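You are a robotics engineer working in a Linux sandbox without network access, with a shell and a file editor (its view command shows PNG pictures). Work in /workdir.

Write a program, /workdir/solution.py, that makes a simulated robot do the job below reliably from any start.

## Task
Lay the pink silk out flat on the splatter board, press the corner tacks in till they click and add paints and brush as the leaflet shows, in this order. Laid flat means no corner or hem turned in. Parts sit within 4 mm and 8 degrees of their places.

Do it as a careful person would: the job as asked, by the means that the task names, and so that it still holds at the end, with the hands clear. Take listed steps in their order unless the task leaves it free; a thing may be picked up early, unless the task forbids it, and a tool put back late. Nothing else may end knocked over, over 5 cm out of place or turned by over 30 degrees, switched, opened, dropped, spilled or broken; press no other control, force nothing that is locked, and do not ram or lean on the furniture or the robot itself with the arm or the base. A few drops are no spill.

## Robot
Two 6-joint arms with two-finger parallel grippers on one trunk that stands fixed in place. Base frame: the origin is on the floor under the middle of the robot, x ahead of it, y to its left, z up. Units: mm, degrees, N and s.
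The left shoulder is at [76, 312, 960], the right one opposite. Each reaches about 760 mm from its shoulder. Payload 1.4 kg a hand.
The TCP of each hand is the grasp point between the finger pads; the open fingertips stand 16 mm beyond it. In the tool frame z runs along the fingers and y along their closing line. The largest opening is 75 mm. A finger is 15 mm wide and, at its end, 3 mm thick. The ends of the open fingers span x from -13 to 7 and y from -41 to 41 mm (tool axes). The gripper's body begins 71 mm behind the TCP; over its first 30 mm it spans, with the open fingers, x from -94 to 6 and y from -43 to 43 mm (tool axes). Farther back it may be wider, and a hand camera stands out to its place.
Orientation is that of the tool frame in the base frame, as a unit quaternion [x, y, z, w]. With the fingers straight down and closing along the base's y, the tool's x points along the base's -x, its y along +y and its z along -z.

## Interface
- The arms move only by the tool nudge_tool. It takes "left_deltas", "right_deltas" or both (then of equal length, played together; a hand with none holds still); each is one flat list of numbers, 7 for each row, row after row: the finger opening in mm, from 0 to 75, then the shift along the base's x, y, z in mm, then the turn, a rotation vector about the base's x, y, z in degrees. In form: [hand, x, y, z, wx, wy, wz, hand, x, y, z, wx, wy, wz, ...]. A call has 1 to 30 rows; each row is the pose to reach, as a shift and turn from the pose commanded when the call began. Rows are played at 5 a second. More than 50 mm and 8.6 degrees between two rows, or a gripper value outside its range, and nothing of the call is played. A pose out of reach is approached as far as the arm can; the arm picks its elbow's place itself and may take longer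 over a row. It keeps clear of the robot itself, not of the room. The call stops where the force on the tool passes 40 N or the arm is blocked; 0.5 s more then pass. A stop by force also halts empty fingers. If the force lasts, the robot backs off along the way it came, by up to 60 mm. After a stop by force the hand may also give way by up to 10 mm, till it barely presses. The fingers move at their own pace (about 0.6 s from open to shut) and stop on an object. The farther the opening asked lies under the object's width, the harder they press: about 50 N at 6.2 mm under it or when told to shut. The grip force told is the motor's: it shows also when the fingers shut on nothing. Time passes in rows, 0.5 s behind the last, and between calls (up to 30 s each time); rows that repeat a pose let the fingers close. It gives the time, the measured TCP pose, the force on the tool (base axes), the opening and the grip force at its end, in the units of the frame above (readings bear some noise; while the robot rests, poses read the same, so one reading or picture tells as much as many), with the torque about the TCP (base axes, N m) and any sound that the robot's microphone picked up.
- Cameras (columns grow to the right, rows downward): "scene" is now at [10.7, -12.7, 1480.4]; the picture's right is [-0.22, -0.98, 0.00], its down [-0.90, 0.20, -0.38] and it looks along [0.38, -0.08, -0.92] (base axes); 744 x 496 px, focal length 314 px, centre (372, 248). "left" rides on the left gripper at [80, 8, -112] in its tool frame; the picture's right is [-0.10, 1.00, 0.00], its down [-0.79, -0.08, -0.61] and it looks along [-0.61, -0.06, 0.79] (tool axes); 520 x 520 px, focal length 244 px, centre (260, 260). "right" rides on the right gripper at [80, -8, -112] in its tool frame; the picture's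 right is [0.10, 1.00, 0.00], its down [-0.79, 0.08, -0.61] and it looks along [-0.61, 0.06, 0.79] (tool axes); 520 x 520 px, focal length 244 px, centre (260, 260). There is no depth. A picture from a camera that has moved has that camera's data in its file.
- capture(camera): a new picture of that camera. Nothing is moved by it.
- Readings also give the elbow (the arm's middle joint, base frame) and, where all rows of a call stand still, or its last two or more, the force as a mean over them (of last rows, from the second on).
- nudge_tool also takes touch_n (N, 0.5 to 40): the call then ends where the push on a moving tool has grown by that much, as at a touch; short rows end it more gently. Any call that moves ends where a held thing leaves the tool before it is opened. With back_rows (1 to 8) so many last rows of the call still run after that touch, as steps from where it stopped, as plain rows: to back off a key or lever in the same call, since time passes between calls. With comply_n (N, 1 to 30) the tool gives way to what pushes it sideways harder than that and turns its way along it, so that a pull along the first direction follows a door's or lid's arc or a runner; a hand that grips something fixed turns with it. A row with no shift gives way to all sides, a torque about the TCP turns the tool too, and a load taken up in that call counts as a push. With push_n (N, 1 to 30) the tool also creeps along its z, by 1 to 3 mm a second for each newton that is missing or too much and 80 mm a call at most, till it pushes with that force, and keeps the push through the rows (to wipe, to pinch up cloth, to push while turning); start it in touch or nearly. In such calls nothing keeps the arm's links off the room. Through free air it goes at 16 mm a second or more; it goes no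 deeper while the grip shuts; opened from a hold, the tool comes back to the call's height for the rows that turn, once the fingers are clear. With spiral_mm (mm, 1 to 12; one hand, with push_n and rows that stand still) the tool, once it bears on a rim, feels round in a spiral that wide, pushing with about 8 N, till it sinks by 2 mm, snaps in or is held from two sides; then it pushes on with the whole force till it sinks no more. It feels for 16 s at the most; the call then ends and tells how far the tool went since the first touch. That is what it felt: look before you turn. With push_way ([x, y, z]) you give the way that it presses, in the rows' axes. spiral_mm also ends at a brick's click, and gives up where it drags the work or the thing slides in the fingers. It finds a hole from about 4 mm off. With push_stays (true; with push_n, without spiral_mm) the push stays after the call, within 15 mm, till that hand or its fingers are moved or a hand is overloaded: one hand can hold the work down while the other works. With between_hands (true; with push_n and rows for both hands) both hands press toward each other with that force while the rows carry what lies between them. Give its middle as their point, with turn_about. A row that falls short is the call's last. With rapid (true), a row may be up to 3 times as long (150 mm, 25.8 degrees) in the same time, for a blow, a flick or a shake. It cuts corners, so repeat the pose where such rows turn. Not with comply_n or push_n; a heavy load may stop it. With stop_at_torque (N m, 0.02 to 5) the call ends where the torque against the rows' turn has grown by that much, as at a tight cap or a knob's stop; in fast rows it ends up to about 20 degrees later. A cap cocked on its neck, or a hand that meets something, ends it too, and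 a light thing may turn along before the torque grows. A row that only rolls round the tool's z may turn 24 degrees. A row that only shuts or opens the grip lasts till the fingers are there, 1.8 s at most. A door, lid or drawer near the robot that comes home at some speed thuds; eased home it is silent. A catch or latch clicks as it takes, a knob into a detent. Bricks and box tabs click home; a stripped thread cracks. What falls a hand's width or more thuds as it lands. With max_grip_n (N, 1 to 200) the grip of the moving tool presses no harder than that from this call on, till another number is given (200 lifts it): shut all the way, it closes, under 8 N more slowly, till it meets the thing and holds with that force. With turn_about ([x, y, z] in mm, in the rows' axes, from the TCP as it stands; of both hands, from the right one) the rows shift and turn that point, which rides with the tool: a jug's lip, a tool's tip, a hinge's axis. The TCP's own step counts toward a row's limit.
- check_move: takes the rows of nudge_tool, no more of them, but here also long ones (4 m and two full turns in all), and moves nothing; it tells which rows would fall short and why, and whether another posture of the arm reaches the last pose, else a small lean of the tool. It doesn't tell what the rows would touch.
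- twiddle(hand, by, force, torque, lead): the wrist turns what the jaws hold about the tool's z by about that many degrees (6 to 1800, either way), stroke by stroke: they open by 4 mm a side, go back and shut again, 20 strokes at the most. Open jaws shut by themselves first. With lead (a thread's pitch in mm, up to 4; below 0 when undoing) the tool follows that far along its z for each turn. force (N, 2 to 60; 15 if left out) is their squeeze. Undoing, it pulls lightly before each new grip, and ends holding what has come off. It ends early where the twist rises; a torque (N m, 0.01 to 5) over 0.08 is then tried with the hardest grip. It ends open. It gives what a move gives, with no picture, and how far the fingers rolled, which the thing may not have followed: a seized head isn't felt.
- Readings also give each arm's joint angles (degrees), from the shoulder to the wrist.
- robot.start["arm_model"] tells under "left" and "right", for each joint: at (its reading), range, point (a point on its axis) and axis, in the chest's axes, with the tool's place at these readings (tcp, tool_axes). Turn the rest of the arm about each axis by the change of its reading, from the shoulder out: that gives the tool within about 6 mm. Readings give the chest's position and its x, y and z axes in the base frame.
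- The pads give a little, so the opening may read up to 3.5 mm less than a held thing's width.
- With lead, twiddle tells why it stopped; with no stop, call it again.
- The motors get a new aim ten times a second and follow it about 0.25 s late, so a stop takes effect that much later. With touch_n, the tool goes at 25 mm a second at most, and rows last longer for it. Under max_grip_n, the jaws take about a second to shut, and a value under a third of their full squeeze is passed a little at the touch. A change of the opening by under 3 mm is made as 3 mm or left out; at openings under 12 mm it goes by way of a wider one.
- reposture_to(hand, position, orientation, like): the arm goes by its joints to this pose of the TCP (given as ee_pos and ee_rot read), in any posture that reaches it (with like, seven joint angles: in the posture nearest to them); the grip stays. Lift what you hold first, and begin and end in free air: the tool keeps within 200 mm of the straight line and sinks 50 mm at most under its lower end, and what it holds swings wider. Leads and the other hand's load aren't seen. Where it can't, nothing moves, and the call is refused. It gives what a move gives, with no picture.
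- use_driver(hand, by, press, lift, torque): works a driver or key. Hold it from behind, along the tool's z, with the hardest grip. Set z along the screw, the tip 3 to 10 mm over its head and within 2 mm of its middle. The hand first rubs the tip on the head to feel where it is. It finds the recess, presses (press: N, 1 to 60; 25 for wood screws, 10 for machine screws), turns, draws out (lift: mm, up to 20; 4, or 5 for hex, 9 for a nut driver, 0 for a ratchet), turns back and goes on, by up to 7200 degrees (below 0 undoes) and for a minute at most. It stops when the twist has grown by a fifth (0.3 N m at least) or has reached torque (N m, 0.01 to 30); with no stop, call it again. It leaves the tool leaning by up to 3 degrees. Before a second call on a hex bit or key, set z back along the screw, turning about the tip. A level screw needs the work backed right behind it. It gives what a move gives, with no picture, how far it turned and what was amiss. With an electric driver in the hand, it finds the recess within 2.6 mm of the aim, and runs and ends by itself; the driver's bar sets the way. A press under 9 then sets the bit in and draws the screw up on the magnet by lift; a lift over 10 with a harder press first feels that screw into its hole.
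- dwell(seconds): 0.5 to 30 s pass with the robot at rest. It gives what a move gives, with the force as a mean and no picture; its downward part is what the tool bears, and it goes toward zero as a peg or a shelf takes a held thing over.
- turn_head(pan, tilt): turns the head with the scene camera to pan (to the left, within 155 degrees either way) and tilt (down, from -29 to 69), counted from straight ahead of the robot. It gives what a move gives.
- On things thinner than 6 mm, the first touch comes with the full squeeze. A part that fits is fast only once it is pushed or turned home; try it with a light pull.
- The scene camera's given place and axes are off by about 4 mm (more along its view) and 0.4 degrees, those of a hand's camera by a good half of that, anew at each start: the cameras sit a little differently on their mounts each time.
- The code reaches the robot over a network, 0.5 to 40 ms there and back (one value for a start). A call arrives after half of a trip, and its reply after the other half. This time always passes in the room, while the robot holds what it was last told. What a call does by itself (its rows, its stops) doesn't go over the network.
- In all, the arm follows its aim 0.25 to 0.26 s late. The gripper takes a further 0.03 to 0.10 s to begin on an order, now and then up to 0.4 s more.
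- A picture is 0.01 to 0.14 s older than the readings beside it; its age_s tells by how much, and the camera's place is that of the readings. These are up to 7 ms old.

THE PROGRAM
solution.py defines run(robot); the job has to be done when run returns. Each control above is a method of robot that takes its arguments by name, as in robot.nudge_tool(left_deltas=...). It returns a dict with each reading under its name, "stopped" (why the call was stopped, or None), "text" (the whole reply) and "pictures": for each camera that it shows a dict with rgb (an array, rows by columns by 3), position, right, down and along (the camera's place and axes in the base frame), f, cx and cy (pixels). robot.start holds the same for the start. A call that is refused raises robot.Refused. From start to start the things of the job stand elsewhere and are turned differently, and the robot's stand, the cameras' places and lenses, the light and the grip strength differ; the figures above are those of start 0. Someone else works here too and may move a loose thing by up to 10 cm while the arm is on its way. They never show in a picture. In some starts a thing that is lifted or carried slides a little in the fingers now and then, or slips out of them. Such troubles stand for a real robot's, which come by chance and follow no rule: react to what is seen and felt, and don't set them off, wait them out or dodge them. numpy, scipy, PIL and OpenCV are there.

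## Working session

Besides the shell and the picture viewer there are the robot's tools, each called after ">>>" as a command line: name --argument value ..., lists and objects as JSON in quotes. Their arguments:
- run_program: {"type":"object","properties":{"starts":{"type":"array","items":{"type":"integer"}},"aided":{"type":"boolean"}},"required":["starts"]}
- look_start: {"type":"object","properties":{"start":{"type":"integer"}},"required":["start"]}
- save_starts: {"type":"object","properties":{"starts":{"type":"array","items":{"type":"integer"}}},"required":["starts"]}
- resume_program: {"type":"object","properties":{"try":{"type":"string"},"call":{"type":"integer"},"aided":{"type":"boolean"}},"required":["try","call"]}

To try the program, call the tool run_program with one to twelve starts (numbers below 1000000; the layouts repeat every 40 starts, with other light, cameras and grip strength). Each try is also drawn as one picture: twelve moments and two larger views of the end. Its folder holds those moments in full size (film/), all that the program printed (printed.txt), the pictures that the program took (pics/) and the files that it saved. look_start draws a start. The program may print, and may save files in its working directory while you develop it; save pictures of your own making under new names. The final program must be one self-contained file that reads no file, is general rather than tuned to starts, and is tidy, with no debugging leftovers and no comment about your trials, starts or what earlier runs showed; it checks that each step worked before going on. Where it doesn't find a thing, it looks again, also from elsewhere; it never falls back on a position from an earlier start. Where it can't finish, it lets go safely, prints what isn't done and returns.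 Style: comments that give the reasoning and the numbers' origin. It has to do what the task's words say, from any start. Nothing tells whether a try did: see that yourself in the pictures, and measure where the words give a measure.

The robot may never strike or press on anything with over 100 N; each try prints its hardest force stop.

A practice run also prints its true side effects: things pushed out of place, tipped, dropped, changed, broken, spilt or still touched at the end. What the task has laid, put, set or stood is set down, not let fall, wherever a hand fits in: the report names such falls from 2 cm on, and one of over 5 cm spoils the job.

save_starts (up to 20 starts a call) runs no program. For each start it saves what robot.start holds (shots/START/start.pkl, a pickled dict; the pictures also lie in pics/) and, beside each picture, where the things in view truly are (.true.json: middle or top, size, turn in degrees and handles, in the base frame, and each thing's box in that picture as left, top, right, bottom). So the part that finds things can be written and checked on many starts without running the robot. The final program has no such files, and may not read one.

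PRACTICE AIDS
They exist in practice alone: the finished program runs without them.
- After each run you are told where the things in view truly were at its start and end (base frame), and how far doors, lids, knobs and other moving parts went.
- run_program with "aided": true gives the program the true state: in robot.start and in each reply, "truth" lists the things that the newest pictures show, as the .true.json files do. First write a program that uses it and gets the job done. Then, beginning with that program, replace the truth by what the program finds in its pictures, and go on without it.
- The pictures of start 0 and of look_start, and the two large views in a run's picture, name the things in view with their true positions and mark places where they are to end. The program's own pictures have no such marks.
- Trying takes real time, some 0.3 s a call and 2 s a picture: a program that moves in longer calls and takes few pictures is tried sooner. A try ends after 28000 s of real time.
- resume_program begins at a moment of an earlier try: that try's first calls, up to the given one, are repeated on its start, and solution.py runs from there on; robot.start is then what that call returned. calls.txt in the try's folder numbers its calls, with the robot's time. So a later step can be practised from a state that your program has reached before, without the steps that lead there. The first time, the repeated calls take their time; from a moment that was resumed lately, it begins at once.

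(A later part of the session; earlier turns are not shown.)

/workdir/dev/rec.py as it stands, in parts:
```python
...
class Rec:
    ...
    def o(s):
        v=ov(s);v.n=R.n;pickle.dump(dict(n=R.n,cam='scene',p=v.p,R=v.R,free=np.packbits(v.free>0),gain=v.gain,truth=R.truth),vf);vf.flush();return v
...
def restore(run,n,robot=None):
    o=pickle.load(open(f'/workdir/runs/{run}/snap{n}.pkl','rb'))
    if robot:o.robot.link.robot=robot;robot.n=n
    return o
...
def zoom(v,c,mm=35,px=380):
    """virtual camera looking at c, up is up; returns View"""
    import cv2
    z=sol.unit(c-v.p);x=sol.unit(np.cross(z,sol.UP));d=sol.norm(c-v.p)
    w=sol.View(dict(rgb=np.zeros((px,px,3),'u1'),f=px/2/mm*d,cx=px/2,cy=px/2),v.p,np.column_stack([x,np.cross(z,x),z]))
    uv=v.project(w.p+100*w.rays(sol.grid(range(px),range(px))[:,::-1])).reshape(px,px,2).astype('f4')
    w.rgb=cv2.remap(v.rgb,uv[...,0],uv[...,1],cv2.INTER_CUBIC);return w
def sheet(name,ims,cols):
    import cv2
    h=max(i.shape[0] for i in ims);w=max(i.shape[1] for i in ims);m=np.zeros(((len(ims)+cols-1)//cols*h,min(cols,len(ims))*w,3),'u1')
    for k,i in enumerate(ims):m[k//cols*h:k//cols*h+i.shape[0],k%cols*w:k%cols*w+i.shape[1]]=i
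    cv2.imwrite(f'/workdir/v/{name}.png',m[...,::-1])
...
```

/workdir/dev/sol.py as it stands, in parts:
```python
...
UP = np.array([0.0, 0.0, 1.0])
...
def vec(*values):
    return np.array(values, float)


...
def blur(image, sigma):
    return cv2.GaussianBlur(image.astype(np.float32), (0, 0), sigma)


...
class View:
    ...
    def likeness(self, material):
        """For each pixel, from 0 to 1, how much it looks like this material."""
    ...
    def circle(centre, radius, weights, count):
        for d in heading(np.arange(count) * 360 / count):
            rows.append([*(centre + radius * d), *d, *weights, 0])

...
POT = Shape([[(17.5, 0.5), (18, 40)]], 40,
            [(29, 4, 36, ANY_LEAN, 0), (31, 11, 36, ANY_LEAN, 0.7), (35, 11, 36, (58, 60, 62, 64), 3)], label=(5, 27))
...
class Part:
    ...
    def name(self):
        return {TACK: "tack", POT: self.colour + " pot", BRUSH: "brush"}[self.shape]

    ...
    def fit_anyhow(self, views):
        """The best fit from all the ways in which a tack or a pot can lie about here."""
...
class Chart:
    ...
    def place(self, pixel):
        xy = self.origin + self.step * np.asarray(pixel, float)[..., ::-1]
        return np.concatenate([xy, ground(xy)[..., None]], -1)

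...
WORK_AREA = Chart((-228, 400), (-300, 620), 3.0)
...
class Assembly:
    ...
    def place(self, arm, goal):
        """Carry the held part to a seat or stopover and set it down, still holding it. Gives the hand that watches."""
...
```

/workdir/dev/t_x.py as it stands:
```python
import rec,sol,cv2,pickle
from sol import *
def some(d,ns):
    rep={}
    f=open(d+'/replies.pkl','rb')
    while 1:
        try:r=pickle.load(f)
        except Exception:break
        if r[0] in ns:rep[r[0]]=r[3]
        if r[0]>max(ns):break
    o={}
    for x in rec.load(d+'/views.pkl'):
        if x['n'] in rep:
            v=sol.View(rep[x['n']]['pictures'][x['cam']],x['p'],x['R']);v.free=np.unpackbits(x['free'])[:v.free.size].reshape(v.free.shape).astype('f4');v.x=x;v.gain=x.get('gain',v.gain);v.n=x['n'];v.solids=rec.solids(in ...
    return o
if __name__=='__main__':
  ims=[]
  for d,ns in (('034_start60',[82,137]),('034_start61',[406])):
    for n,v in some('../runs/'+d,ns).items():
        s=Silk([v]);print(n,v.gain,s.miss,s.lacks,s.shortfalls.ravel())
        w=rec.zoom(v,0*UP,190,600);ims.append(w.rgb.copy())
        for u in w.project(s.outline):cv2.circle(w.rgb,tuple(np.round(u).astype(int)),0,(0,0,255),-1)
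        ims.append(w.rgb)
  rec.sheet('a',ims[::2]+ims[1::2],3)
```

```bash
cd /workdir/dev && cat joints.py && python3 joints.py 044_start487 right 150-160 && python3 joints.py 044_start487 right 194-198 && python3 joints.py 044_start487 right 236-246; python3 - <<'EOF'
import rec,numpy as np
np.set_printoptions(precision=2,suppress=True,linewidth=200)
import glob
for r in sorted(glob.glob('/workdir/runs/04[14]_*/snap*.pkl')):
    try:o=rec.restore(r.split('/')[-2],int(r.split('snap')[-1][:-4]))
    except Exception as e: print(r,e);continue
    for a in o.robot.arms: print(r.split('/')[-2],a.name[0],a.errors[:6],a.errors[6:12],a.errors[18:24],len(a.sightings),a.mount_known,a.mount,a.droop)
EOF
```

```text
"""joints.py run hand a-b ...: joint readings"""
import sys,rec,sol,pickle,numpy as np
run,hand=sys.argv[1:3];rs=[tuple(map(int,a.split('-'))) for a in sys.argv[3:]]
f=open(f'/workdir/runs/{run}/replies.pkl','rb')
while 1:
    try:n,name,kw,r=pickle.load(f)
    except Exception:break
    if n==0: print([(j.get('range')) for j in r['arm_model'][hand]['joints']] if 'joints' in r['arm_model'][hand] else r['arm_model'][hand].keys())
    if any(a<=n<=b for a,b in rs) and hand+'_joint angles' in r:
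        d=kw.get(hand+'_deltas')
        print(n,np.array(r[hand+'_joint angles']),np.array(r[hand+'_ee_pos']),np.array(d[-6:]) if d else '',np.array(r[hand+'_elbow']))
dict_keys(['at', 'range', 'point', 'axis', 'slides', 'tcp', 'tool_axes'])
150 [-54.7  -0.9   0.   99.5  75.9  90.2   0.5] [ 201.8 -501.1 1003.2]  [  69.  -313.1 1223.9]
152 [ 9.5 30.   0.  76.7 41.5 88.  -1.7] [ 545.6 -213.9  948.2] [345.2 285.1 -58.7  -9.4 -26.1  67.3] [ 210.1 -275.1 1188.8]
153 [69.6 58.3  0.  56.5  8.8 84.9 -5.4] [283.  329.7 880.9] [-267.3  545.   -74.2   16.5  -19.9   63.6] [ 144.8  -71.  1098.9]
154 [70.7 58.7  0.  55.7  9.7 85.2 -5.3] [271.6 333.3 879.9] [-13.1   4.3  -8.6  -1.1   0.5   0.4] [ 141.2  -67.9 1097. ]
155 [70.9 58.7  0.  55.7  9.8 85.3 -5.2] [269.8 333.8 879.9] [-4.1  2.  -1.6 -0.1  0.2  0. ] [ 139.8  -67.8 1096.9]
156 [70.8 58.7  0.  55.7  9.8 85.3 -5.2] [270.2 333.8 880. ] [0. 0. 0. 0. 0. 0.] [ 140.9  -67.7 1097. ]
157 [70.9 58.7  0.  55.6  9.8 85.4 -5.2] [269.3 334.1 880. ] [-4.2  2.  -1.6 -0.1  0.2  0. ] [ 140.2  -67.9 1097.2]
158 [71.1 58.6  0.  53.3 12.6 85.4 -5.1] [267.6 334.9 890. ] [-2.9  3.3 24.2  0.8 -0.2  0. ] [ 139.   -68.2 1098. ]
159 [ 6.8 26.1  0.  80.8 43.7 88.  -2.1] [ 523.5 -240.   952. ] [ 255.4 -579.3   65.5  -17.2   22.   -67.8] [ 195.1 -284.1 1197. ]
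160 [-54.4  -2.    0.  100.2  76.8  89.7   0.7] [ 200.  -493.6 1004.9] [-325.3 -250.2   48.1    9.7   23.9  -63.5] [  66.  -308.9 1223.9]
dict_keys(['at', 'range', 'point', 'axis', 'slides', 'tcp', 'tool_axes'])
194 [  3.2  28.9   0.   74.6  61.7 101.1  31.7] [ 485.  -285.9  949.1] [290.7 215.1 -58.9 -10.1  -8.7  25.9] [ 206.9 -291.8 1191.1]
195 [ 53.3  55.9   0.   52.3  49.9 110.3  58.5] [412.7 134.9 854.7] [-75.2 422.2 -94.6   6.6 -12.9  22.3] [ 203.  -109.  1107.7]
196 [ 53.6  55.4   0.   56.4  48.9 109.9  59.1] [401.5 127.  838.2] [-10.8  -2.7   0.8   0.4   1.1   0.5] [ 200.9 -109.  1110. ]
197 [ 53.7  55.4   0.   56.2  48.7 109.7  59.1] [401.  129.3 838.5] [-3.7  2.8  0.8  0.3  0.   0.3] [ 199.9 -108.9 1110. ]
198 [ 53.7  55.4   0.   56.3  49.  109.7  59.1] [399.9 128.3 838.2] [0. 0. 0. 0. 0. 0.] [ 199.9 -108.9 1110. ]
dict_keys(['at', 'range', 'point', 'axis', 'slides', 'tcp', 'tool_axes'])
236 [ 59.1  41.6   0.   81.7  22.3 126.3  53.9] [397.7 128.3 869.9] [ 197.   628.5 -140.3  -13.2  -43.4   47.3] [ 159.9 -132.9 1158.1]
237 [ 59.4  42.4   0.   81.7  21.8 126.5  54.2] [396.1 130.6 863.6] [-2.2  3.4 -6.1  0.2  0.2  0.3] [ 161.1 -130.1 1155.1]
239 [ 60.   44.3   0.   85.8  16.  126.9  54.5] [390.5 129.3 833.4] [ -5.9  -5.  -32.7  -0.7  -0.4  -0.1] [ 162.1 -123.  1148.9]
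240 [ 59.5  44.4   0.   85.7  15.2 127.4  54. ] [396.3 127.9 835.2] [11.   0.5  5.5  0.5 -0.8 -0.5] [ 164.1 -124.1 1148.9]
241 [ 59.6  45.    0.   84.3  16.6 127.2  54.3] [395.7 129.9 834.7] [-5.6  3.  -1.8  0.   1.1  0.4] [ 164.9 -122.  1146.9]
242 [ 59.8  44.9   0.   85.7  15.  127.1  54.4] [393.  130.1 830.3] [-4.6  4.6  7.6  1.4 -0.5  0.7] [ 164.  -122.1 1147. ]
243 [ 59.9  44.9   0.   85.7  15.3 127.   54.5] [391.8 130.6 830. ] [-2.9  3.1  2.9  0.6 -0.1  0.3] [ 163.  -121.1 1147. ]
244 [ 60.   44.9   0.   85.6  15.3 127.   54.5] [391.7 130.7 830.1] [0. 0. 0. 0. 0. 0.] [ 163.  -121.1 1147. ]
245 [ 60.   44.9   0.   85.6  15.2 126.9  54.4] [391.3 131.1 830.3] [-3.   3.2  3.   0.6 -0.1  0.4] [ 163.  -121.1 1147. ]
246 [ 60.   44.1   0.   84.5  17.4 126.8  54.4] [390.7 131.5 839.6] [-0.9  5.2 21.9  0.8 -0.2  0.3] [ 161.9 -123.  1150. ]
041_start117 l [ 0.2  -0.08  0.07 -2.74  0.54 -0.59] [ 0.    0.6   0.71  0.43 -0.35  0.  ] [-15.01  -0.39   0.15   0.1   -0.82   0.  ] 15 True [  80.03    7.78 -115.36] [ 0.31 -1.36  1.77 -0.76 -0.88 -0.72]
041_start117 r [ 0.92  0.03  0.32 -0.96 -2.04  1.15] [ 0.    0.42  0.43  0.32 -0.5   0.  ] [-5.35  4.6  -1.91 -0.01 -1.06  0.  ] 8 True [  80.02   -7.53 -107.02] [ 0.12 -0.43  0.37 -0.39 -0.03  0.06]
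041_start185 l [-0.56  0.23 -0.27  0.5   1.71  3.1 ] [ 0.    0.46  0.61  0.4  -0.37  0.  ] [ 4.2  -1.72 -3.31 -0.02 -1.05 -0.  ] 12 True [  78.48    6.1  -111.87] [ 0.08 -0.9  -0.77  0.65 -0.25 -0.38]
041_start185 r [ 0.56 -0.03 -0.37  2.25 -1.28  0.55] [ 0.    0.48  0.66  0.36 -0.41  0.  ] [10.65 -1.84 -5.34  0.05 -0.81  0.  ] 12 True [  79.71   -9.51 -114.14] [ 0.14  0.21  1.45 -1.12 -1.7  -0.39]
041_start60 l [-0.19  0.29 -0.01 -1.05  1.68 -2.29] [ 0.    0.51  0.49  0.35 -0.65  0.  ] [-4.9  -1.55 -0.75 -0.12 -1.29 -0.  ] 58 True [  79.87    9.57 -111.01] [ 1.33 -0.61  4.23 -2.5  -1.78  0.14]
041_start60 r [-0.06 -0.17  0.22  3.08  0.79  0.78] [ 0.    0.63  0.47  0.33 -0.44  0.  ] [15.48  2.8  -2.61 -0.24 -0.95 -0.  ] 69 True [  79.85   -6.   -110.79] [ 0.03 -0.52  0.64  0.04  0.53  1.06]
041_start61 l [ 0.29 -0.35  0.17 -0.1  -0.31  0.54] [ 0.    0.44  0.68  0.34 -0.39  0.  ] [-0.73 -5.42  7.15 -0.16 -0.62  0.  ] 13 True [  77.97   10.27 -113.5 ] [ 0.11 -0.1  -0.14  0.23 -0.18  0.02]
041_start61 r [-0.13  0.03  0.08 -1.26  1.66  0.49] [ 0.    0.51  0.36  0.28 -0.53  0.  ] [-5.43 -8.35  6.19 -0.06 -1.12 -0.  ] 14 True [  76.68   -5.83 -109.35] [ 0.44 -0.25 -0.78  0.34  0.28 -0.34]
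041_start67 l [-0.43 -0.1  -0.26  0.18  0.82 -0.77] [ 0.    0.55  0.66  0.38 -0.4   0.  ] [ 3.3  -1.89 -0.2   0.03 -0.94 -0.  ] 6 True [  83.59    9.52 -111.82] [ 0.03  0.19 -0.13 -0.27 -0.    0.13]
041_start67 r [-0.18  0.11  0.78 -1.31  0.07  0.53] [ 0.    0.32  0.45  0.3  -0.51  0.  ] [-0.03  0.09  3.11  0.08 -0.92 -0.  ] 10 True [  77.81   -7.55 -110.75] [-0.08 -0.04  0.33 -0.08  0.08 -0.15]
041_start71 l [-0.5   0.34 -0.02 -0.74  2.29 -3.13] [ 0.    0.41  0.64  0.31 -0.36  0.  ] [ 3.38 -9.15 -0.37 -0.04 -1.17 -0.  ] 8 True [  81.73    7.27 -113.36] [-0.02  0.25 -0.43  0.23 -0.06  0.04]
041_start71 r [ 0.39  0.21  0.67  1.   -0.73  0.58] [ 0.    0.37  0.46  0.31 -0.48  0.  ] [14.52 -2.99 -2.24 -0.16 -1.26  0.  ] 11 True [  77.62   -5.42 -108.88] [-0.42  0.71  0.58 -0.59 -0.08  0.61]
041_start72 l [ 0.07 -0.33 -0.33  0.02 -0.65  2.22] [ 0.    0.73  0.77  0.33 -0.45  0.  ] [ 0.96 -0.34  3.32  0.04 -0.68  0.  ] 6 True [  81.33    8.36 -112.42] [ 0.2  -0.07 -0.07 -0.16 -0.16 -0.  ]
041_start72 r [ 0.33  0.41 -0.31  3.64 -1.49 -0.06] [ 0.    0.47  0.25  0.35 -0.54  0.  ] [11.96 -1.2  -1.21  0.12 -1.09  0.  ] 22 True [  81.92   -6.52 -110.86] [ 0.09 -0.5   1.07 -1.12  0.42 -0.22]
041_start74 l [ 0.05 -0.11 -0.26  0.22 -0.05  0.7 ] [ 0.    0.49  0.47  0.35 -0.39  0.  ] [ 0.64 -4.9   0.86  0.13 -0.77  0.  ] 9 True [  79.69    6.28 -111.77] [-0.1  -0.26 -0.02 -0.19 -0.16  0.25]
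041_start74 r [-0.33 -0.05  0.16 -1.1   1.17 -2.83] [ 0.    0.43  0.42  0.27 -0.45  0.  ] [-2.89 -7.34  2.27 -0.07 -0.8  -0.  ] 10 True [  81.7    -7.99 -114.14] [-0.13  0.33 -0.41  0.19  0.05 -0.04]
041_start76 l [ 0.86 -0.12 -0.05  0.59 -2.83 -2.21] [ 0.    0.81  0.74  0.33 -0.38  0.  ] [ 4.36 -2.34  4.25  0.18 -1.06  0.  ] 6 True [  77.87   10.89 -112.69] [ 0.09  0.1  -0.06 -0.34 -0.18 -0.12]
041_start76 r [ 0.36  0.19 -0.67  6.01 -0.38  1.02] [ 0.    0.46  0.46  0.36 -0.51  0.  ] [24.99 -4.23 -2.01  0.25 -0.83  0.  ] 17 True [  78.8   -10.25 -107.54] [-0.03  0.12 -0.19  0.03 -0.14 -0.79]
041_start78 l [-0.25 -0.04 -0.3   3.48  1.22 -1.8 ] [ 0.    0.51  0.65  0.28 -0.39  0.  ] [20.57 -1.63 -4.68  0.06 -0.71 -0.  ] 6 True [  78.97    7.64 -111.36] [ 0.07 -0.16 -0.26  0.23 -0.56  0.19]
041_start78 r [ 0.31  0.33  0.13  3.1  -0.83 -2.46] [ 0.    0.23  0.59  0.36 -0.43  0.  ] [20.76 -3.11 -3.17  0.22 -0.78  0.  ] 16 True [  79.76   -6.37 -110.11] [ 0.51 -0.53 -0.18  0.22 -0.48 -0.67]
041_start79 l [ 0.41  0.16 -0.11  1.52 -1.29  0.38] [ 0.    0.4   0.7   0.41 -0.39  0.  ] [ 8.77 -0.75  3.31  0.11 -0.93  0.  ] 12 True [  79.27    4.96 -108.65] [ 0.02  0.09 -0.12  0.08 -0.15  0.28]
041_start79 r [-0.03  0.12 -0.11 -1.47  0.18  1.7 ] [ 0.    0.34  0.25  0.3  -0.47  0.  ] [-5.65 -1.07  5.19  0.17 -0.6  -0.  ] 15 True [  77.9    -6.39 -107.23] [ 0.05 -0.28  0.18 -0.01  0.1  -0.23]
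041_start90 l [ 0.47  0.16 -0.75 -3.25 -1.64  1.76] [ 0.    0.5   0.63  0.42 -0.45  0.  ] [-20.89  -2.29   4.19   0.18  -1.06   0.  ] 12 True [  80.5     7.79 -111.35] [-0.56 -0.9  -0.97  0.51 -0.19  0.24]
041_start90 r [ 0.02  0.29  0.77 -2.3  -0.23  4.26] [ 0.    0.46  0.32  0.31 -0.51  0.  ] [-10.15  -1.67   6.57  -0.15  -1.37   0.  ] 13 True [  80.76   -7.34 -108.78] [-0.09 -0.29  0.7  -0.42  0.2  -0.09]
044_start404 l [ 0.4   0.17 -0.31  2.61 -1.12  0.26] [ 0.    0.47  0.73  0.42 -0.37  0.  ] [12.78  5.31  0.58  0.03 -1.07  0.  ] 11 True [  78.87    6.49 -108.37] [ 0.27 -0.41  0.55 -0.07 -0.11 -0.29]
044_start404 r [ 0.6  -0.08 -0.25  1.43 -1.73 -1.44] [ 0.    0.55  0.5   0.31 -0.49  0.  ] [ 7.71  3.64  0.51  0.18 -0.92  0.  ] 15 True [  80.19   -7.42 -111.16] [ 0.32 -0.01 -0.86  0.19 -0.1  -0.43]
044_start408 l [ 0.3   0.15  0.82  1.44 -0.62  0.3 ] [ 0.    0.54  0.84  0.36 -0.4   0.  ] [20.65  4.46 -6.39 -0.05 -1.45  0.  ] 9 True [  80.29    9.51 -110.99] [ 0.21 -0.16  0.83 -0.65 -0.05 -0.02]
044_start408 r [-0.51  0.09 -0.3   0.51  1.13  1.07] [ 0.    0.36  0.43  0.3  -0.49  0.  ] [ 7.28  6.79 -7.77 -0.01 -0.66 -0.  ] 9 True [  78.98  -10.52 -108.33] [-0.02  0.15 -0.18  0.12  0.32  0.06]
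044_start414 l [ 0.66 -0.16 -0.37  3.7  -2.39  1.83] [ 0.    0.53  0.73  0.37 -0.39  0.  ] [10.89  2.71 -5.31 -0.41 -0.78  0.  ] 16 True [  76.47    8.08 -106.51] [-0.33 -0.23 -0.77  0.06 -0.08  1.21]
044_start414 r [ 0.16  0.07 -0.4   1.92 -0.89 -1.65] [ 0.    0.47  0.6   0.35 -0.45  0.  ] [ 2.52 -1.78 -4.16  0.06 -0.83  0.  ] 12 True [  82.02   -8.62 -111.66] [-0.14  0.08 -0.02 -0.04  0.1   0.05]
044_start422 l [-0.58 -0.09 -0.2  -3.59  2.31  0.44] [ 0.    0.6   0.65  0.36 -0.33  0.  ] [-13.36  -2.11  -2.09  -0.13  -0.89  -0.  ] 8 True [  79.27    9.   -110.76] [-0.05  0.2  -0.15  0.1   0.05 -0.25]
044_start422 r [-0.58 -0.2  -0.23 -0.57  1.87 -2.73] [ 0.    0.56  0.58  0.32 -0.53  0.  ] [-0.45 -4.32 -2.42  0.02 -0.43 -0.  ] 7 True [  77.89   -9.   -106.64] [-0.17  0.21 -0.35  0.04 -0.08 -0.  ]
044_start487 l [-0.07 -0.14 -0.26  1.44  0.35 -2.68] [ 0.    0.72  0.69  0.29 -0.44  0.  ] [ 2.13 -5.07  1.22 -0.   -0.95 -0.  ] 6 True [  80.72    7.03 -110.56] [-0.25  0.61 -0.85  0.22 -0.06 -0.08]
044_start487 r [-0.37 -0.44 -0.94 10.36  2.25  2.36] [ 0.    0.72  0.93  0.43 -0.55  0.  ] [34.5  -8.15 -7.65  0.1  -0.16 -0.  ] 12 True [  81.71   -7.51 -109.81] [-0.73  0.29  1.54 -0.92  0.26  0.09]
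044_start492 l [-0.07 -0.22 -0.01  1.59 -1.13 -2.94] [ 0.    0.65  0.76  0.42 -0.37  0.  ] [ 7.42  4.55  7.9   0.16 -1.01 -0.  ] 6 True [  78.2     7.88 -110.21] [-0.06  0.36 -0.53  0.18 -0.05  0.22]
044_start492 r [-0.42 -0.05 -0.06 -2.52  0.9   4.01] [ 0.    0.46  0.57  0.29 -0.56  0.  ] [-13.76   5.15  10.71  -0.09  -0.73  -0.  ] 12 True [  81.67   -6.84 -109.92] [ 0.07  0.46 -0.2  -0.54  0.43 -0.19]
044_start515 l [ 0.2  -0.16  0.1  -0.2   0.24 -1.58] [ 0.    0.62  0.72  0.4  -0.5   0.  ] [-4.52 -2.09  1.53 -0.11 -0.82  0.  ] 13 True [  79.19    9.34 -107.66] [ 0.23  0.05 -0.33 -0.15 -0.16  0.11]
044_start515 r [ 0.11 -0.18 -0.28 -4.4  -0.12 -1.25] [ 0.    0.47  0.33  0.32 -0.51  0.  ] [-24.92   1.1    0.12  -0.14  -0.79   0.  ] 14 True [  78.3    -6.24 -109.18] [-0.1  -0.04  0.14 -0.41  0.17  0.2 ]
044_start518 l [-0.56  0.05 -0.34  3.5   1.06 -1.81] [ 0.    0.61  0.63  0.26 -0.38  0.  ] [21.69 -0.67  0.15  0.02 -0.93 -0.  ] 6 True [  79.81    9.39 -111.03] [-0.04  0.21  0.12 -0.22 -0.03 -0.01]
044_start518 r [ 0.05  0.47  0.15  3.2  -0.86 -2.7 ] [ 0.    0.14  0.57  0.34 -0.5   0.  ] [19.08 -2.11  1.73  0.2  -0.9   0.  ] 17 True [  80.82   -7.83 -112.9 ] [ 0.19  0.33  0.1  -0.34 -0.03 -0.54]
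```

```bash
cd /workdir && for r in 031_start75 034_start115; do dev/o $r 170 | grep -E '==|plan|gripped|TROUBLE|black|Stopped|set up|-16[0-9]\.|stopped' | head -60; done; cat dev/t_plan.py
```

```text
== 031_start75
[184 277s] found <tack [-166.4 243.7 -2.9] tilt 44@169 q0.93 err [-0.4 -0.3 -0.9] t44>
[184 277s] found <black pot [-234.6 493.8 -2.2] tilt 90@-138 q0.54 err [-64.6 20.8 -2.2] t0>
[188 291s] plan 3.92 left 35.0 [131. -95. 9.] [0. 0. 1.]
[199 300s] gripped 15.3 [-0.2 0. 0.1] <tack [-12. 405.8 0.3] tilt 0@94 q0.83 err [3. 0.8 0.3] t1>
[233 343s] plan 4.36 left 0.0 [-131. -95. 9.] [0. 0. 1.]
[242 352s] gripped 15.3 [0.3 0.2 0.6] <tack [-18.2 260.9 -0.2] tilt 0@122 q0.75 err [-0.2 -0.1 -0.2] t0>
[269 381s] TROUBLE the tack is not home in its seat
[295 426s] found <tack [-166.3 244. -2.8] tilt 44@168 q0.89 err [-0.3 -0. -0.8] t44>
[300 451s] plan 4.38 right 0.0 [-131. -95. 9.] [0. 0. 1.]
[308 460s] gripped 15.3 [-0.3 -0.2 -0.2] <tack [-130.8 -95.1 7.6] tilt 1@-149 q0.62 err [0.2 -0.1 -0.4] t0>
[339 498s] plan 3.09 left 10.0 [131. 95. 9.] [0. 0. 1.]
[353 509s] gripped 15.6 [0.2 1.2 0.6] <tack [-90.9 469.1 0.8] tilt 1@-141 q0.90 err [1.1 0.1 0.8] t1>
[388 551s] examined 2 <tack [-166. 244.2 -2.1] tilt 42@168 q0.86 err [-0. 0.2 -0.1] t44> [0.3 0.2 0.8]
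[388 551s] plan inf left -70.0 [-131. 95. 9.] [0. 0. 1.]
[388 551s] TROUBLE no hand can take the tack to its place
[412 589s] found <tack [-166.3 243.6 -2.6] tilt 43@169 q0.89 err [-0.3 -0.4 -0.6] t44>
[416 601s] examined 2 <tack [-166. 243.9 -2.4] tilt 42@167 q0.77 err [-0. -0.1 -0.4] t44> [0.3 0.3 0.2]
[416 601s] plan 214.46 right -45.0 [-12. -228. -4.] [-0.6 0. 0.8]
[422 617s] before pick <tack [-166. 243.9 -2.4] tilt 42@167 q0.00 err [-0. -0.1 -0.4] t44> [0. 0. 0.]
[422 617s] TROUBLE the tack is no longer where it was
[447 656s] found <tack [-166.2 243.9 -2. ] tilt 43@169 q0.94 err [-0.2 -0.1 -0. ] t44>
[447 656s] found <black pot [-231.3 489.6 -2. ] tilt 90@-137 q0.46 err [-61.3 16.6 -2. ] t0>
[451 671s] examined 2 <tack [-165.9 244.1 -2.5] tilt 43@168 q0.78 err [0.1 0.1 -0.5] t44> [0.2 0.2 -0.5]
[451 671s] plan inf left -70.0 [-131. 95. 9.] [0. 0. 1.]
[451 671s] TROUBLE no hand can take the tack to its place
[476 710s] found <tack [-166.1 244. -2. ] tilt 44@168 q0.88 err [-0.1 0. 0. ] t44>
[480 727s] examined 2 <tack [-165.9 244. -2.3] tilt 42@169 q0.80 err [0.1 -0. -0.3] t44> [0.2 -0. -0.4]
[480 727s] plan inf left -70.0 [-131. 95. 9.] [0. 0. 1.]
[480 727s] TROUBLE no hand can take the tack to its place
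[504 764s] found <tack [-166.3 243.8 -2.7] tilt 43@169 q0.87 err [-0.3 -0.2 -0.7] t44>
[508 777s] examined 2 <tack [-165.9 244. -2.1] tilt 42@168 q0.82 err [0.1 0. -0.1] t44> [0.4 0.2 0.7]
[508 777s] plan inf left -70.0 [-131. 95. 9.] [0. 0. 1.]
[508 777s] TROUBLE no hand can take the tack to its place
[532 814s] found <tack [-166.2 243.9 -2.1] tilt 43@169 q0.90 err [-0.2 -0.1 -0.1] t44>
[532 814s] found <black pot [-231.6 489.7 -1.9] tilt 90@-136 q0.48 err [-61.6 16.7 -1.9] t0>
[536 829s] examined 2 <tack [-166.1 243.8 -2.5] tilt 43@168 q0.85 err [-0.1 -0.2 -0.5] t44> [0.1 -0.1 -0.4]
[536 829s] plan inf left -70.0 [-131. 95. 9.] [0. 0. 1.]
[536 829s] TROUBLE no hand can take the tack to its place
[561 868s] found <tack [-166.3 244. -2.9] tilt 43@168 q0.93 err [-0.3 -0. -0.9] t44>
[565 885s] examined 2 <tack [-166.1 243.9 -2.5] tilt 42@168 q0.82 err [-0.1 -0.1 -0.5] t44> [0.2 -0. 0.4]
[565 885s] plan inf left -70.0 [-131. 95. 9.] [0. 0. 1.]
[565 885s] TROUBLE no hand can take the tack to its place
[589 922s] found <tack [-166.3 243.5 -2.8] tilt 42@168 q0.86 err [-0.3 -0.5 -0.8] t44>
[593 935s] examined 2 <tack [-166.1 244. -2.7] tilt 42@168 q0.81 err [-0.1 -0. -0.7] t44> [0.2 0.4 0.1]
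[593 935s] plan inf left -70.0 [-131. 95. 9.] [0. 0. 1.]
[593 935s] TROUBLE no hand can take the tack to its place
Stopped, as no hand can take the tack to its place. Not done: tack, red pot, blue pot, black pot, yellow pot, brush.
== 034_start115
[410 606s] found <tack [-166.9 243.1 -4.2] tilt 44@169 q0.91 err [-0.9 -0.9 -2.2] t44>
[416 630s] plan 4.01 left 35.0 [131. -95. 9.] [0. 0. 1.]
[419 634s] TROUBLE the tack is no longer where it was
[451 685s] found <tack [-166.3 244.2 -3.1] tilt 43@168 q0.78 err [-0.3 0.2 -1.1] t44>
[457 717s] plan 3.62 right 40.0 [131. -95. 9.] [0. 0. 1.]
[471 737s] gripped 15.6 [-0.1 0.4 -0.5] <tack [-17.3 262.7 -1.1] tilt 1@43 q0.91 err [0.7 0.7 -1.1] t1>
[503 785s] plan 4.14 left 0.0 [-131. -95. 9.] [0. 0. 1.]
[515 795s] gripped 15.5 [1.4 0.1 0.9] <tack [-90.5 469.4 -0.4] tilt 2@-142 q0.86 err [0.5 0.4 -0.4] t2>
[545 842s] plan 3.92 left 10.0 [131. 95. 9.] [0. 0. 1.]
[557 855s] gripped 15.4 [0.3 -0.1 -0.4] <tack [54.8 408. -3.7] tilt 36@-178 q0.83 err [0.8 0. 0.3] t35>
[593 894s] examined 2 <tack [-165.5 243.9 -1.1] tilt 43@167 q0.76 err [0.5 -0.1 0.9] t44> [0.8 -0.3 2. ]
[593 894s] plan 148.33 right -55.0 [0. -228. -4.] [-0.3 0.5 0.8]
[612 923s] gripped 36.0 [-3.2 -2.6 3. ] <tack [-165.5 243.9 -1.1] tilt 43@167 q0.78 err [4.5 0.9 2.9] t36>
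[643 965s] plan 3.78 right 0.0 [-131. 95. 9.] [0. 0. 1.]
[654 976s] gripped 15.6 [1. -0.6 -0.3] <tack [2.1 -228.6 -3.3] tilt 35@124 q0.00 err [-0.9 1.4 0.7] t35>
[688 1017s] plan 3.32 left 10.0 [55. 198. 9.5] [0. 0. 1.]
[700 1029s] gripped 34.8 [-1.5 0.5 -0.5] <red pot [25.3 335.1 -1.2] tilt 1@167 q0.82 err [0.3 0.1 -1.2] t0>
[731 1063s] plan 3.93 left 10.0 [-3. 198. 9.5] [0. 0. 1.]
[746 1078s] gripped 34.7 [0.4 0.7 0.1] <blue pot [174.1 398.6 -0.4] tilt 1@126 q0.84 err [0.1 -1.4 -0.4] t0>
[772 1102s] TROUBLE no loose black pot is to be seen
[803 1152s] seated <black pot [-61. 198. 9.5] tilt 0@0 q0.00 err [109. -275. 9.5] t0>
[803 1152s] seated <black pot [-63. 199.7 2. ] tilt 2@157 q0.49 err [107. -273.3 2. ] t0>
[803 1152s] seat checked black pot 2 False
[805 1162s] TROUBLE no loose black pot is to be seen
[829 1201s] seated <black pot [-61. 198. 9.5] tilt 0@0 q0.00 err [109. -275. 9.5] t0>
[829 1201s] seated <black pot [-62.9 199.7 1.9] tilt 1@160 q0.38 err [107.1 -273.3 1.9] t0>
[829 1201s] seat checked black pot 2 False
[829 1201s] found <black pot [-233.1 488.9 -1.9] tilt 90@-135 q0.52 err [-63.1 15.9 -1.9] t0>
[835 1218s] examined 2 <black pot [-169.3 472.5 -1.3] tilt 0@156 q0.71 err [0.7 -0.5 -1.3] t0> [63.8 -16.4 0.6]
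[835 1218s] plan 7.91 left -20.0 [-61. 198. 9.5] [0. 0. 1.]
[839 1225s] before pick <black pot [-170.3 472.9 -1.2] tilt 0@161 q0.73 err [-0.3 -0.1 -1.2] t0> [-1. 0.4 0.1]
[844 1228s] before pick <black pot [-169.8 473.2 -1.2] tilt 1@160 q0.95 err [0.2 0.2 -1.2] t0> [0.5 0.2 0.1]
[850 1233s] gripped 35.0 [-3. -1.6 -1.3] <black pot [-169.8 473.2 -1.2] tilt 1@160 q0.52 err [0.2 0.2 -1.2] t0>
[858 1244s] held <black pot [-57.6 197. 68.5] tilt 2@169 q1.00 err [-0.6 0. 0.5] t0> 35.0 2
[861 1245s] held <black pot [-62.3 198.6 32.7] tilt 1@-39 q1.00 err [-0.3 -0.4 -0.3] t2> 35.0 2
[867 1251s] down [0.9 -0.1 -0.5] [0.1 0.6 0.5] <black pot [-60.1 197.9 9. ] tilt 0@-125 q0.00 err [-0.1 -0.1 -0. ] t1>
[873 1254s] seated <black pot [-61.2 197.7 8.5] tilt 1@-91 q1.00 err [-0.2 -0.3 -0.5] t0>
[878 1267s] plan 3.96 left 0.0 [-119. 198. 9.5] [0. 0. 1.]
[893 1280s] gripped 34.9 [0.3 0.7 0.1] <yellow pot [110.6 312. -0.1] tilt 1@175 q0.80 err [-0.4 -1. -0.1] t0>
[928 1320s] plan 9.86 left 80.0 [119. 198. 81.5] [0. 0. 1.]
[943 1334s] gripped 10.6 [2.3 0.8 4. ] <brush [81.9 455.8 -4.3] tilt 88@-4 q0.93 err [-1.1 -2.2 1.7] t90>
[997 1413s] seated <black pot [-61.2 197.9 8.2] tilt 1@-61 q0.95 err [-0.2 -0.1 -0.8] t0>
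The splatter board is set up.
import sys,time;sys.path.insert(0,'/workdir/dev')
import rec,sol,pickle,cv2
from sol import *
class L:pass
AX=pickle.load(open('/workdir/dev/tackaxes.pkl','rb'));ERR=pickle.load(open('/workdir/dev/errs.pkl','rb'))
def make(k,v):
    B,T=rec.LAY[k];l=L();l.reply=pickle.load(open(f'/workdir/shots/{k}/start.pkl','rb'))
    arms=[Arm(l,n) for n in HANDS]
    for j,a in enumerate(arms):
        a.base=a.base-B;a.errors=ERR[(k+5*j)%12].copy()
        q=backward(vec(230,a.side*280,780)-ARM_BASE[a.name],tool(0,-10,0));a.errors[SEAT]-=a.pose(q)[0]+B-(230+2,a.side*280,780+2)
    room=Room(arms);room.mask(v);room.chart([v])
    for a in arms:a.q=PARKED[a.name]
    for t in T:
        n=t['name']
        if 'centre' not in t:continue
        c=vec(*t['centre'])-B
        if 'pot' in n:room.loose.append(Part(POT,n.split()[0],c-20*UP))
        if n=='silk tack':ax=sin(t['tilt'])*heading(AX.get((k,tuple(t['centre'])),0))+cos(t['tilt'])*UP;room.loose.append(Part(TACK,'teal',c-19.5*ax,ax))
        if 'white' in n:ax=heading(t['yaw']+90);room.loose.append(Part(BRUSH,'white',c-81*ax,ax));room.note_rest(room.loose[-1])
        if 'block' in n:room.seen=room.block;room.block=[Solid(c,(55,55,9),rot('z',t['yaw']))]
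    room.to_leaflet=np.float32(Solid((400,40-50*(k in(17,32)),0),(215,210,500)).distance(WORK_AREA.points))
    return room
def rebare(room):
    X=WORK_AREA.points;room.bare=WORK_AREA.depth((X[...,2]<0)&(X[...,0]>-212)&(X[...,1]<525)&(room.to_leaflet>0)&(np.min([o.distance(X+5*UP) for o in room.block+room.rest+[p.solid() for p in room.loose]],0)>5))
if __name__=='__main__':
  for k,v in rec.scenes([int(a) for a in sys.argv[1:]] or range(40)):
    room=make(k,v);s='';t0=time.time();rebare(room)
    for goal in GOALS:
        parts=[p for p in room.loose if p.name==goal.name]
        if not parts: s+=' |none';continue
        part=parts[0] if len(parts)==1 else min(parts,key=lambda p:room.plan(p,goal)[0])
        s+=' |'+part.colour[:3]*(part.shape is not TACK)
        for leg in range(3):
            c,arm,held,to=room.plan(part,goal)
            if c==np.inf:s+=f' XXXX{(part.centre+rec.LAY[k][0])[:2].round()}';break
            s+=f' {arm.name[0]}{atan2(-held.axis[0],-held.axis[2]):.0f}'+'D'*(held.girth==37.4)+(f'({c:.0f})' if leg==0 else '')
            room.loose.remove(part);part=to;room.loose.append(part)
            if to is goal:break
        room.loose.remove(part);room.placed.append(goal)
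    print(k,f'{time.time()-t0:.0f}s',s,flush=True)
```

```bash
cd /workdir && cat dev/src/55_robot.py dev/src/80_job.py; cat dev/stub_resume.py; cat dev/stub_full.py
```

```text
# --------------------------------------------------------------- the robot

# Views of the board with the joints well spread, to fit an arm's errors: aim, distance, yaw, lean, roll.
CALIBRATION = (((-20, 60), 290, 0, 5, 0), ((0, 120), 260, 25, 20, -40), ((-40, 0), 240, -30, 15, 50),
               ((20, 60), 250, 0, 40, 0), ((-60, 100), 240, -60, 25, 20), ((-60, -40), 240, 60, 25, -20))


class Robot:
    """Both arms and the head, looking and moving about the room."""

    def __init__(self, robot):
        self.link = Link(robot)
        self.left, self.right = self.arms = [Arm(self.link, name) for name in HANDS]
        self.head = self.head_gain = self.room = None

    def find_board(self):
        for arm in self.arms:
            arm.follow(joint_line(arm.q, PARKED[arm.name]))
        for pan, tilt in ((0, 58), (-20, 52), (20, 52)):
            self.link.call("turn_head", pan=pan, tilt=tilt)
            view = View(self.link.picture("scene"))
            p, R = view.p, view.R
            origin, axes = search_board(view)
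            view.p, view.R = axes.T @ (p - origin), axes.T @ R
            if track_board(view, np.diag([40, 40, 30, 0.3, 0.3, 4.0]) ** 2):
                break
        else:
            raise Trouble("the splatter board is not to be seen")
        self.head = (view.p, view.R)
        axes = rot("z", rotvec(view.R @ R.T)[2])
        for arm in self.arms:
            arm.base, arm.axes = view.p + axes @ (arm.base - p), axes
        self.room = Room(self.arms)
        self.room.chart([self.overview()])

    def calibrate(self, arm):
        for aim, distance, yaw, lean, roll in CALIBRATION:
            self.look_at(arm, vec(*aim, 0), distance, arm.side * yaw, lean, arm.side * roll)
        if len(arm.sightings) < 3:
            raise Trouble(f"the {arm.name} hand's camera does not find the board")
        arm.calibrated = True

    def overview(self):
        view = View(self.link.picture("scene"), *self.head)
        self.room.mask(view)
        view.balance(self.head_gain)
        self.head_gain = view.gain
        return view

    def look(self, arm):
        parts = self.room.loose + self.room.placed + [a.held.moved(*a.pose()) for a in self.arms if a.held]
        view = arm.look([self.room.holder.corners()] + [part.solid().corners() for part in parts])
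        self.room.mask(view, arm)
        return view

    def look_at(self, arm, aim, distance, *posture):
        """A list with the view, or an empty one if the hand can't get there."""
        arm.opening = WIDE_OPEN
        for q in self.room.viewpoints(arm, aim, distance, *posture)[:60:20]:
            with suppress(Trouble):
                self.travel(arm, q)
                return [self.look(arm)]
        return []

    def travel(self, arm, q, ignore=None):
        for _ in range(2):
            if arm.follow(self.room.route(arm, q, ignore)):
                return
        raise Trouble(f"the {arm.name} arm was stopped on its way")

    def press_on(self, arm, spot, R, opening, force):
        """Set the fingertips down on this spot and bear on it with so many newtons."""
        p, arm.opening = spot - R @ TIP, opening
        self.travel(arm, arm.joints(p + HOVER * UP, R))
        self.look(arm)  # tells the arm where exactly it is
        arm.move(p + 8 * UP, R, step=15)
        arm.settle(p + 5 * UP, R, 1.5)
        arm.touching, arm.push = True, -force * UP
        arm.move(p + UP, R, step=1.5)

    def ease(self, arm):
        """Take the push off without moving the part."""
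        p, R = arm.pose()
        # The readings sink by 0.15 mm for each newton while the hand stays where it is.
        rows, arm.push = np.tile(arm.joints(p - 0.15 * arm.push, R), (2 + int(norm(arm.push) / 4), 1)), 0 * UP
        arm.follow(rows)

    def lift(self, arm):
        """Take the hand off what it touches."""
        self.ease(arm)
        arm.move(arm.pose()[0] + 15 * UP, step=6)
        arm.touching = False
        # Drawing back a little as it rises keeps a stretched arm within its reach.
        back = heading(bearing(arm.base - arm.pose()[0])) * (arm.q[2] < 50)
        arm.move(arm.pose()[0] + 35 * UP + 12 * back)

    def withdraw(self):
        """After a mishap: open the empty hands that are down at the work and lift them off it."""
        for arm in self.arms:
            with suppress(Trouble):
                if arm.pose()[0][2] < 100 and not arm.held:
                    self.ease(arm)
                    arm.grip(min(arm.width + GAPE, WIDE_OPEN))
                    self.lift(arm)

    def park(self, arm):
        if abs(arm.q - PARKED[arm.name]).max() > 3:
            self.travel(arm, PARKED[arm.name])


# ------------------------------------------------------------------ the job

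def run(robot):
    robot, assembly = Robot(robot), None
    try:
        robot.find_board()
        for arm in robot.arms:
            robot.calibrate(arm)
            robot.park(arm)
        laying = Laying(robot)
        laying.lay()
        assembly = Assembly(robot)
        log("snap", assembly)
        assembly.assemble(laying)
        print("The splatter board is set up.")
    except Trouble as trouble:
        undone = [goal.name for goal in assembly.missing()] if assembly else ["silk", "tacks", "paints", "brush"]
        print(f"Stopped, as {trouble}. Not done: {', '.join(undone) or 'the last check'}.")
    for arm in robot.arms if robot.room else ():
        with suppress(Trouble):
            robot.park(arm)
import sys,traceback; sys.path.insert(0,'/workdir/dev')
import rec,sol
def run(robot):
    robot=rec.start(robot)
    try:
        a=rec.restore('041_start78',187,robot);a.robot.link.reply=robot.start;robot.n=625
        for arm in a.robot.arms: arm.q=arm.read_joints();arm.command=arm.q+arm.droop
        a.room.placed=sol.GOALS[:7]
        for _ in range(3):
          try:
            a.recover();a.survey()
            a.bring(sol.GOALS[7]);break
          except sol.Trouble as t:sol.log('TROUBLE',t)
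    except Exception: sol.log(traceback.format_exc()[-700:])
import sys,traceback; sys.path.insert(0,'/workdir/dev')
import rec,sol
def run(robot):
    robot=rec.start(robot)
    try: sol.run(robot)
    except Exception: sol.log(traceback.format_exc()[-700:])
```

```bash
cd /workdir/dev && python3 - <<'EOF'
import rec,sol,cv2,numpy as np
from sol import *
from t_x import some
V=some('../runs/044_start515',list(range(266,277)))
views=list(V.values());print(list(V))
c=vec(-170,473,0)
ims=[]
for v in views:
    w=rec.zoom(v,c,110,300);ims.append(w.rgb.copy())
for v in views:
    u=copy(v);u.rgb=np.uint8(np.dstack([v.likeness('black')*255,v.free*120,v.likeness('black')*255]));ims.append(rec.zoom(u,c,110,300).rgb)
votes=sum(WORK_AREA.votes(views,'black',h) for h in (22,36))/2
vv=blur(votes,3)-blur(votes,9)
ims.append(np.uint8(np.dstack([votes*255]*3))[::-1,::-1]);ims.append(np.uint8(np.clip(np.dstack([vv*500]*3),0,255))[::-1,::-1])
for _ in range(6):
    _,peak,_,px=cv2.minMaxLoc(vv);cv2.circle(vv,px,10,0,-1)
    p=Part(POT,'black',WORK_AREA.place(px)).fit_anyhow(views);print(round(peak,2),WORK_AREA.place(px),p.centre,p.axis,p.quality)
p=Part(POT,'black',c-20*UP).fit_anyhow(views);print(p.centre,p.quality)
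rec.sheet('a',ims,6)
EOF
grep -n "black" src/*.py | head
```

```text
[266, 268, 270, 272, 274, 276]
0.36 [-228.  489.  -20.] [-228.9  491.1    0.1] [-0. -0.  1.] 0.2413793103448276
0.3 [-228.  297.  -20.] [-235.   298.4    0.1] [-0.  0.  1.] 0.22
0.29 [-216.  444.  -20.] [-223.1  442.1   -1.9] [-0.  1. -0.] 0.203125
0.29 [-228.   27.  -20.] [-238.2   38.5   -2.6] [-0.9 -0.4  0. ] 0.2549019607843137
0.24 [-225.   57.  -20.] [-235.2   59.7    0.8] [-0.  0.  1.] 0.13559322033898305
0.23 [-228.   87.  -20.] [-237.2   67.7   -1.4] [-1.  -0.3 -0. ] 0.3125
[-170.1  473.2   -0.3] 0.42424242424242425
src/20_board.py:9:WELLS = {colour: vec(-119.0 + 58.0 * k, 198.0, 0) for k, colour in enumerate(("yellow", "black", "blue", "red"))}
src/20_board.py:12:         "black": (60, 60, 62), "blue": (70, 110, 215), "red": (215, 60, 60)}
src/20_board.py:18:    "black": lambda r, b, light, burnt: (ramp(light + 50 * ramp(r + b, -0.13, -0.22), 110, 75),
```

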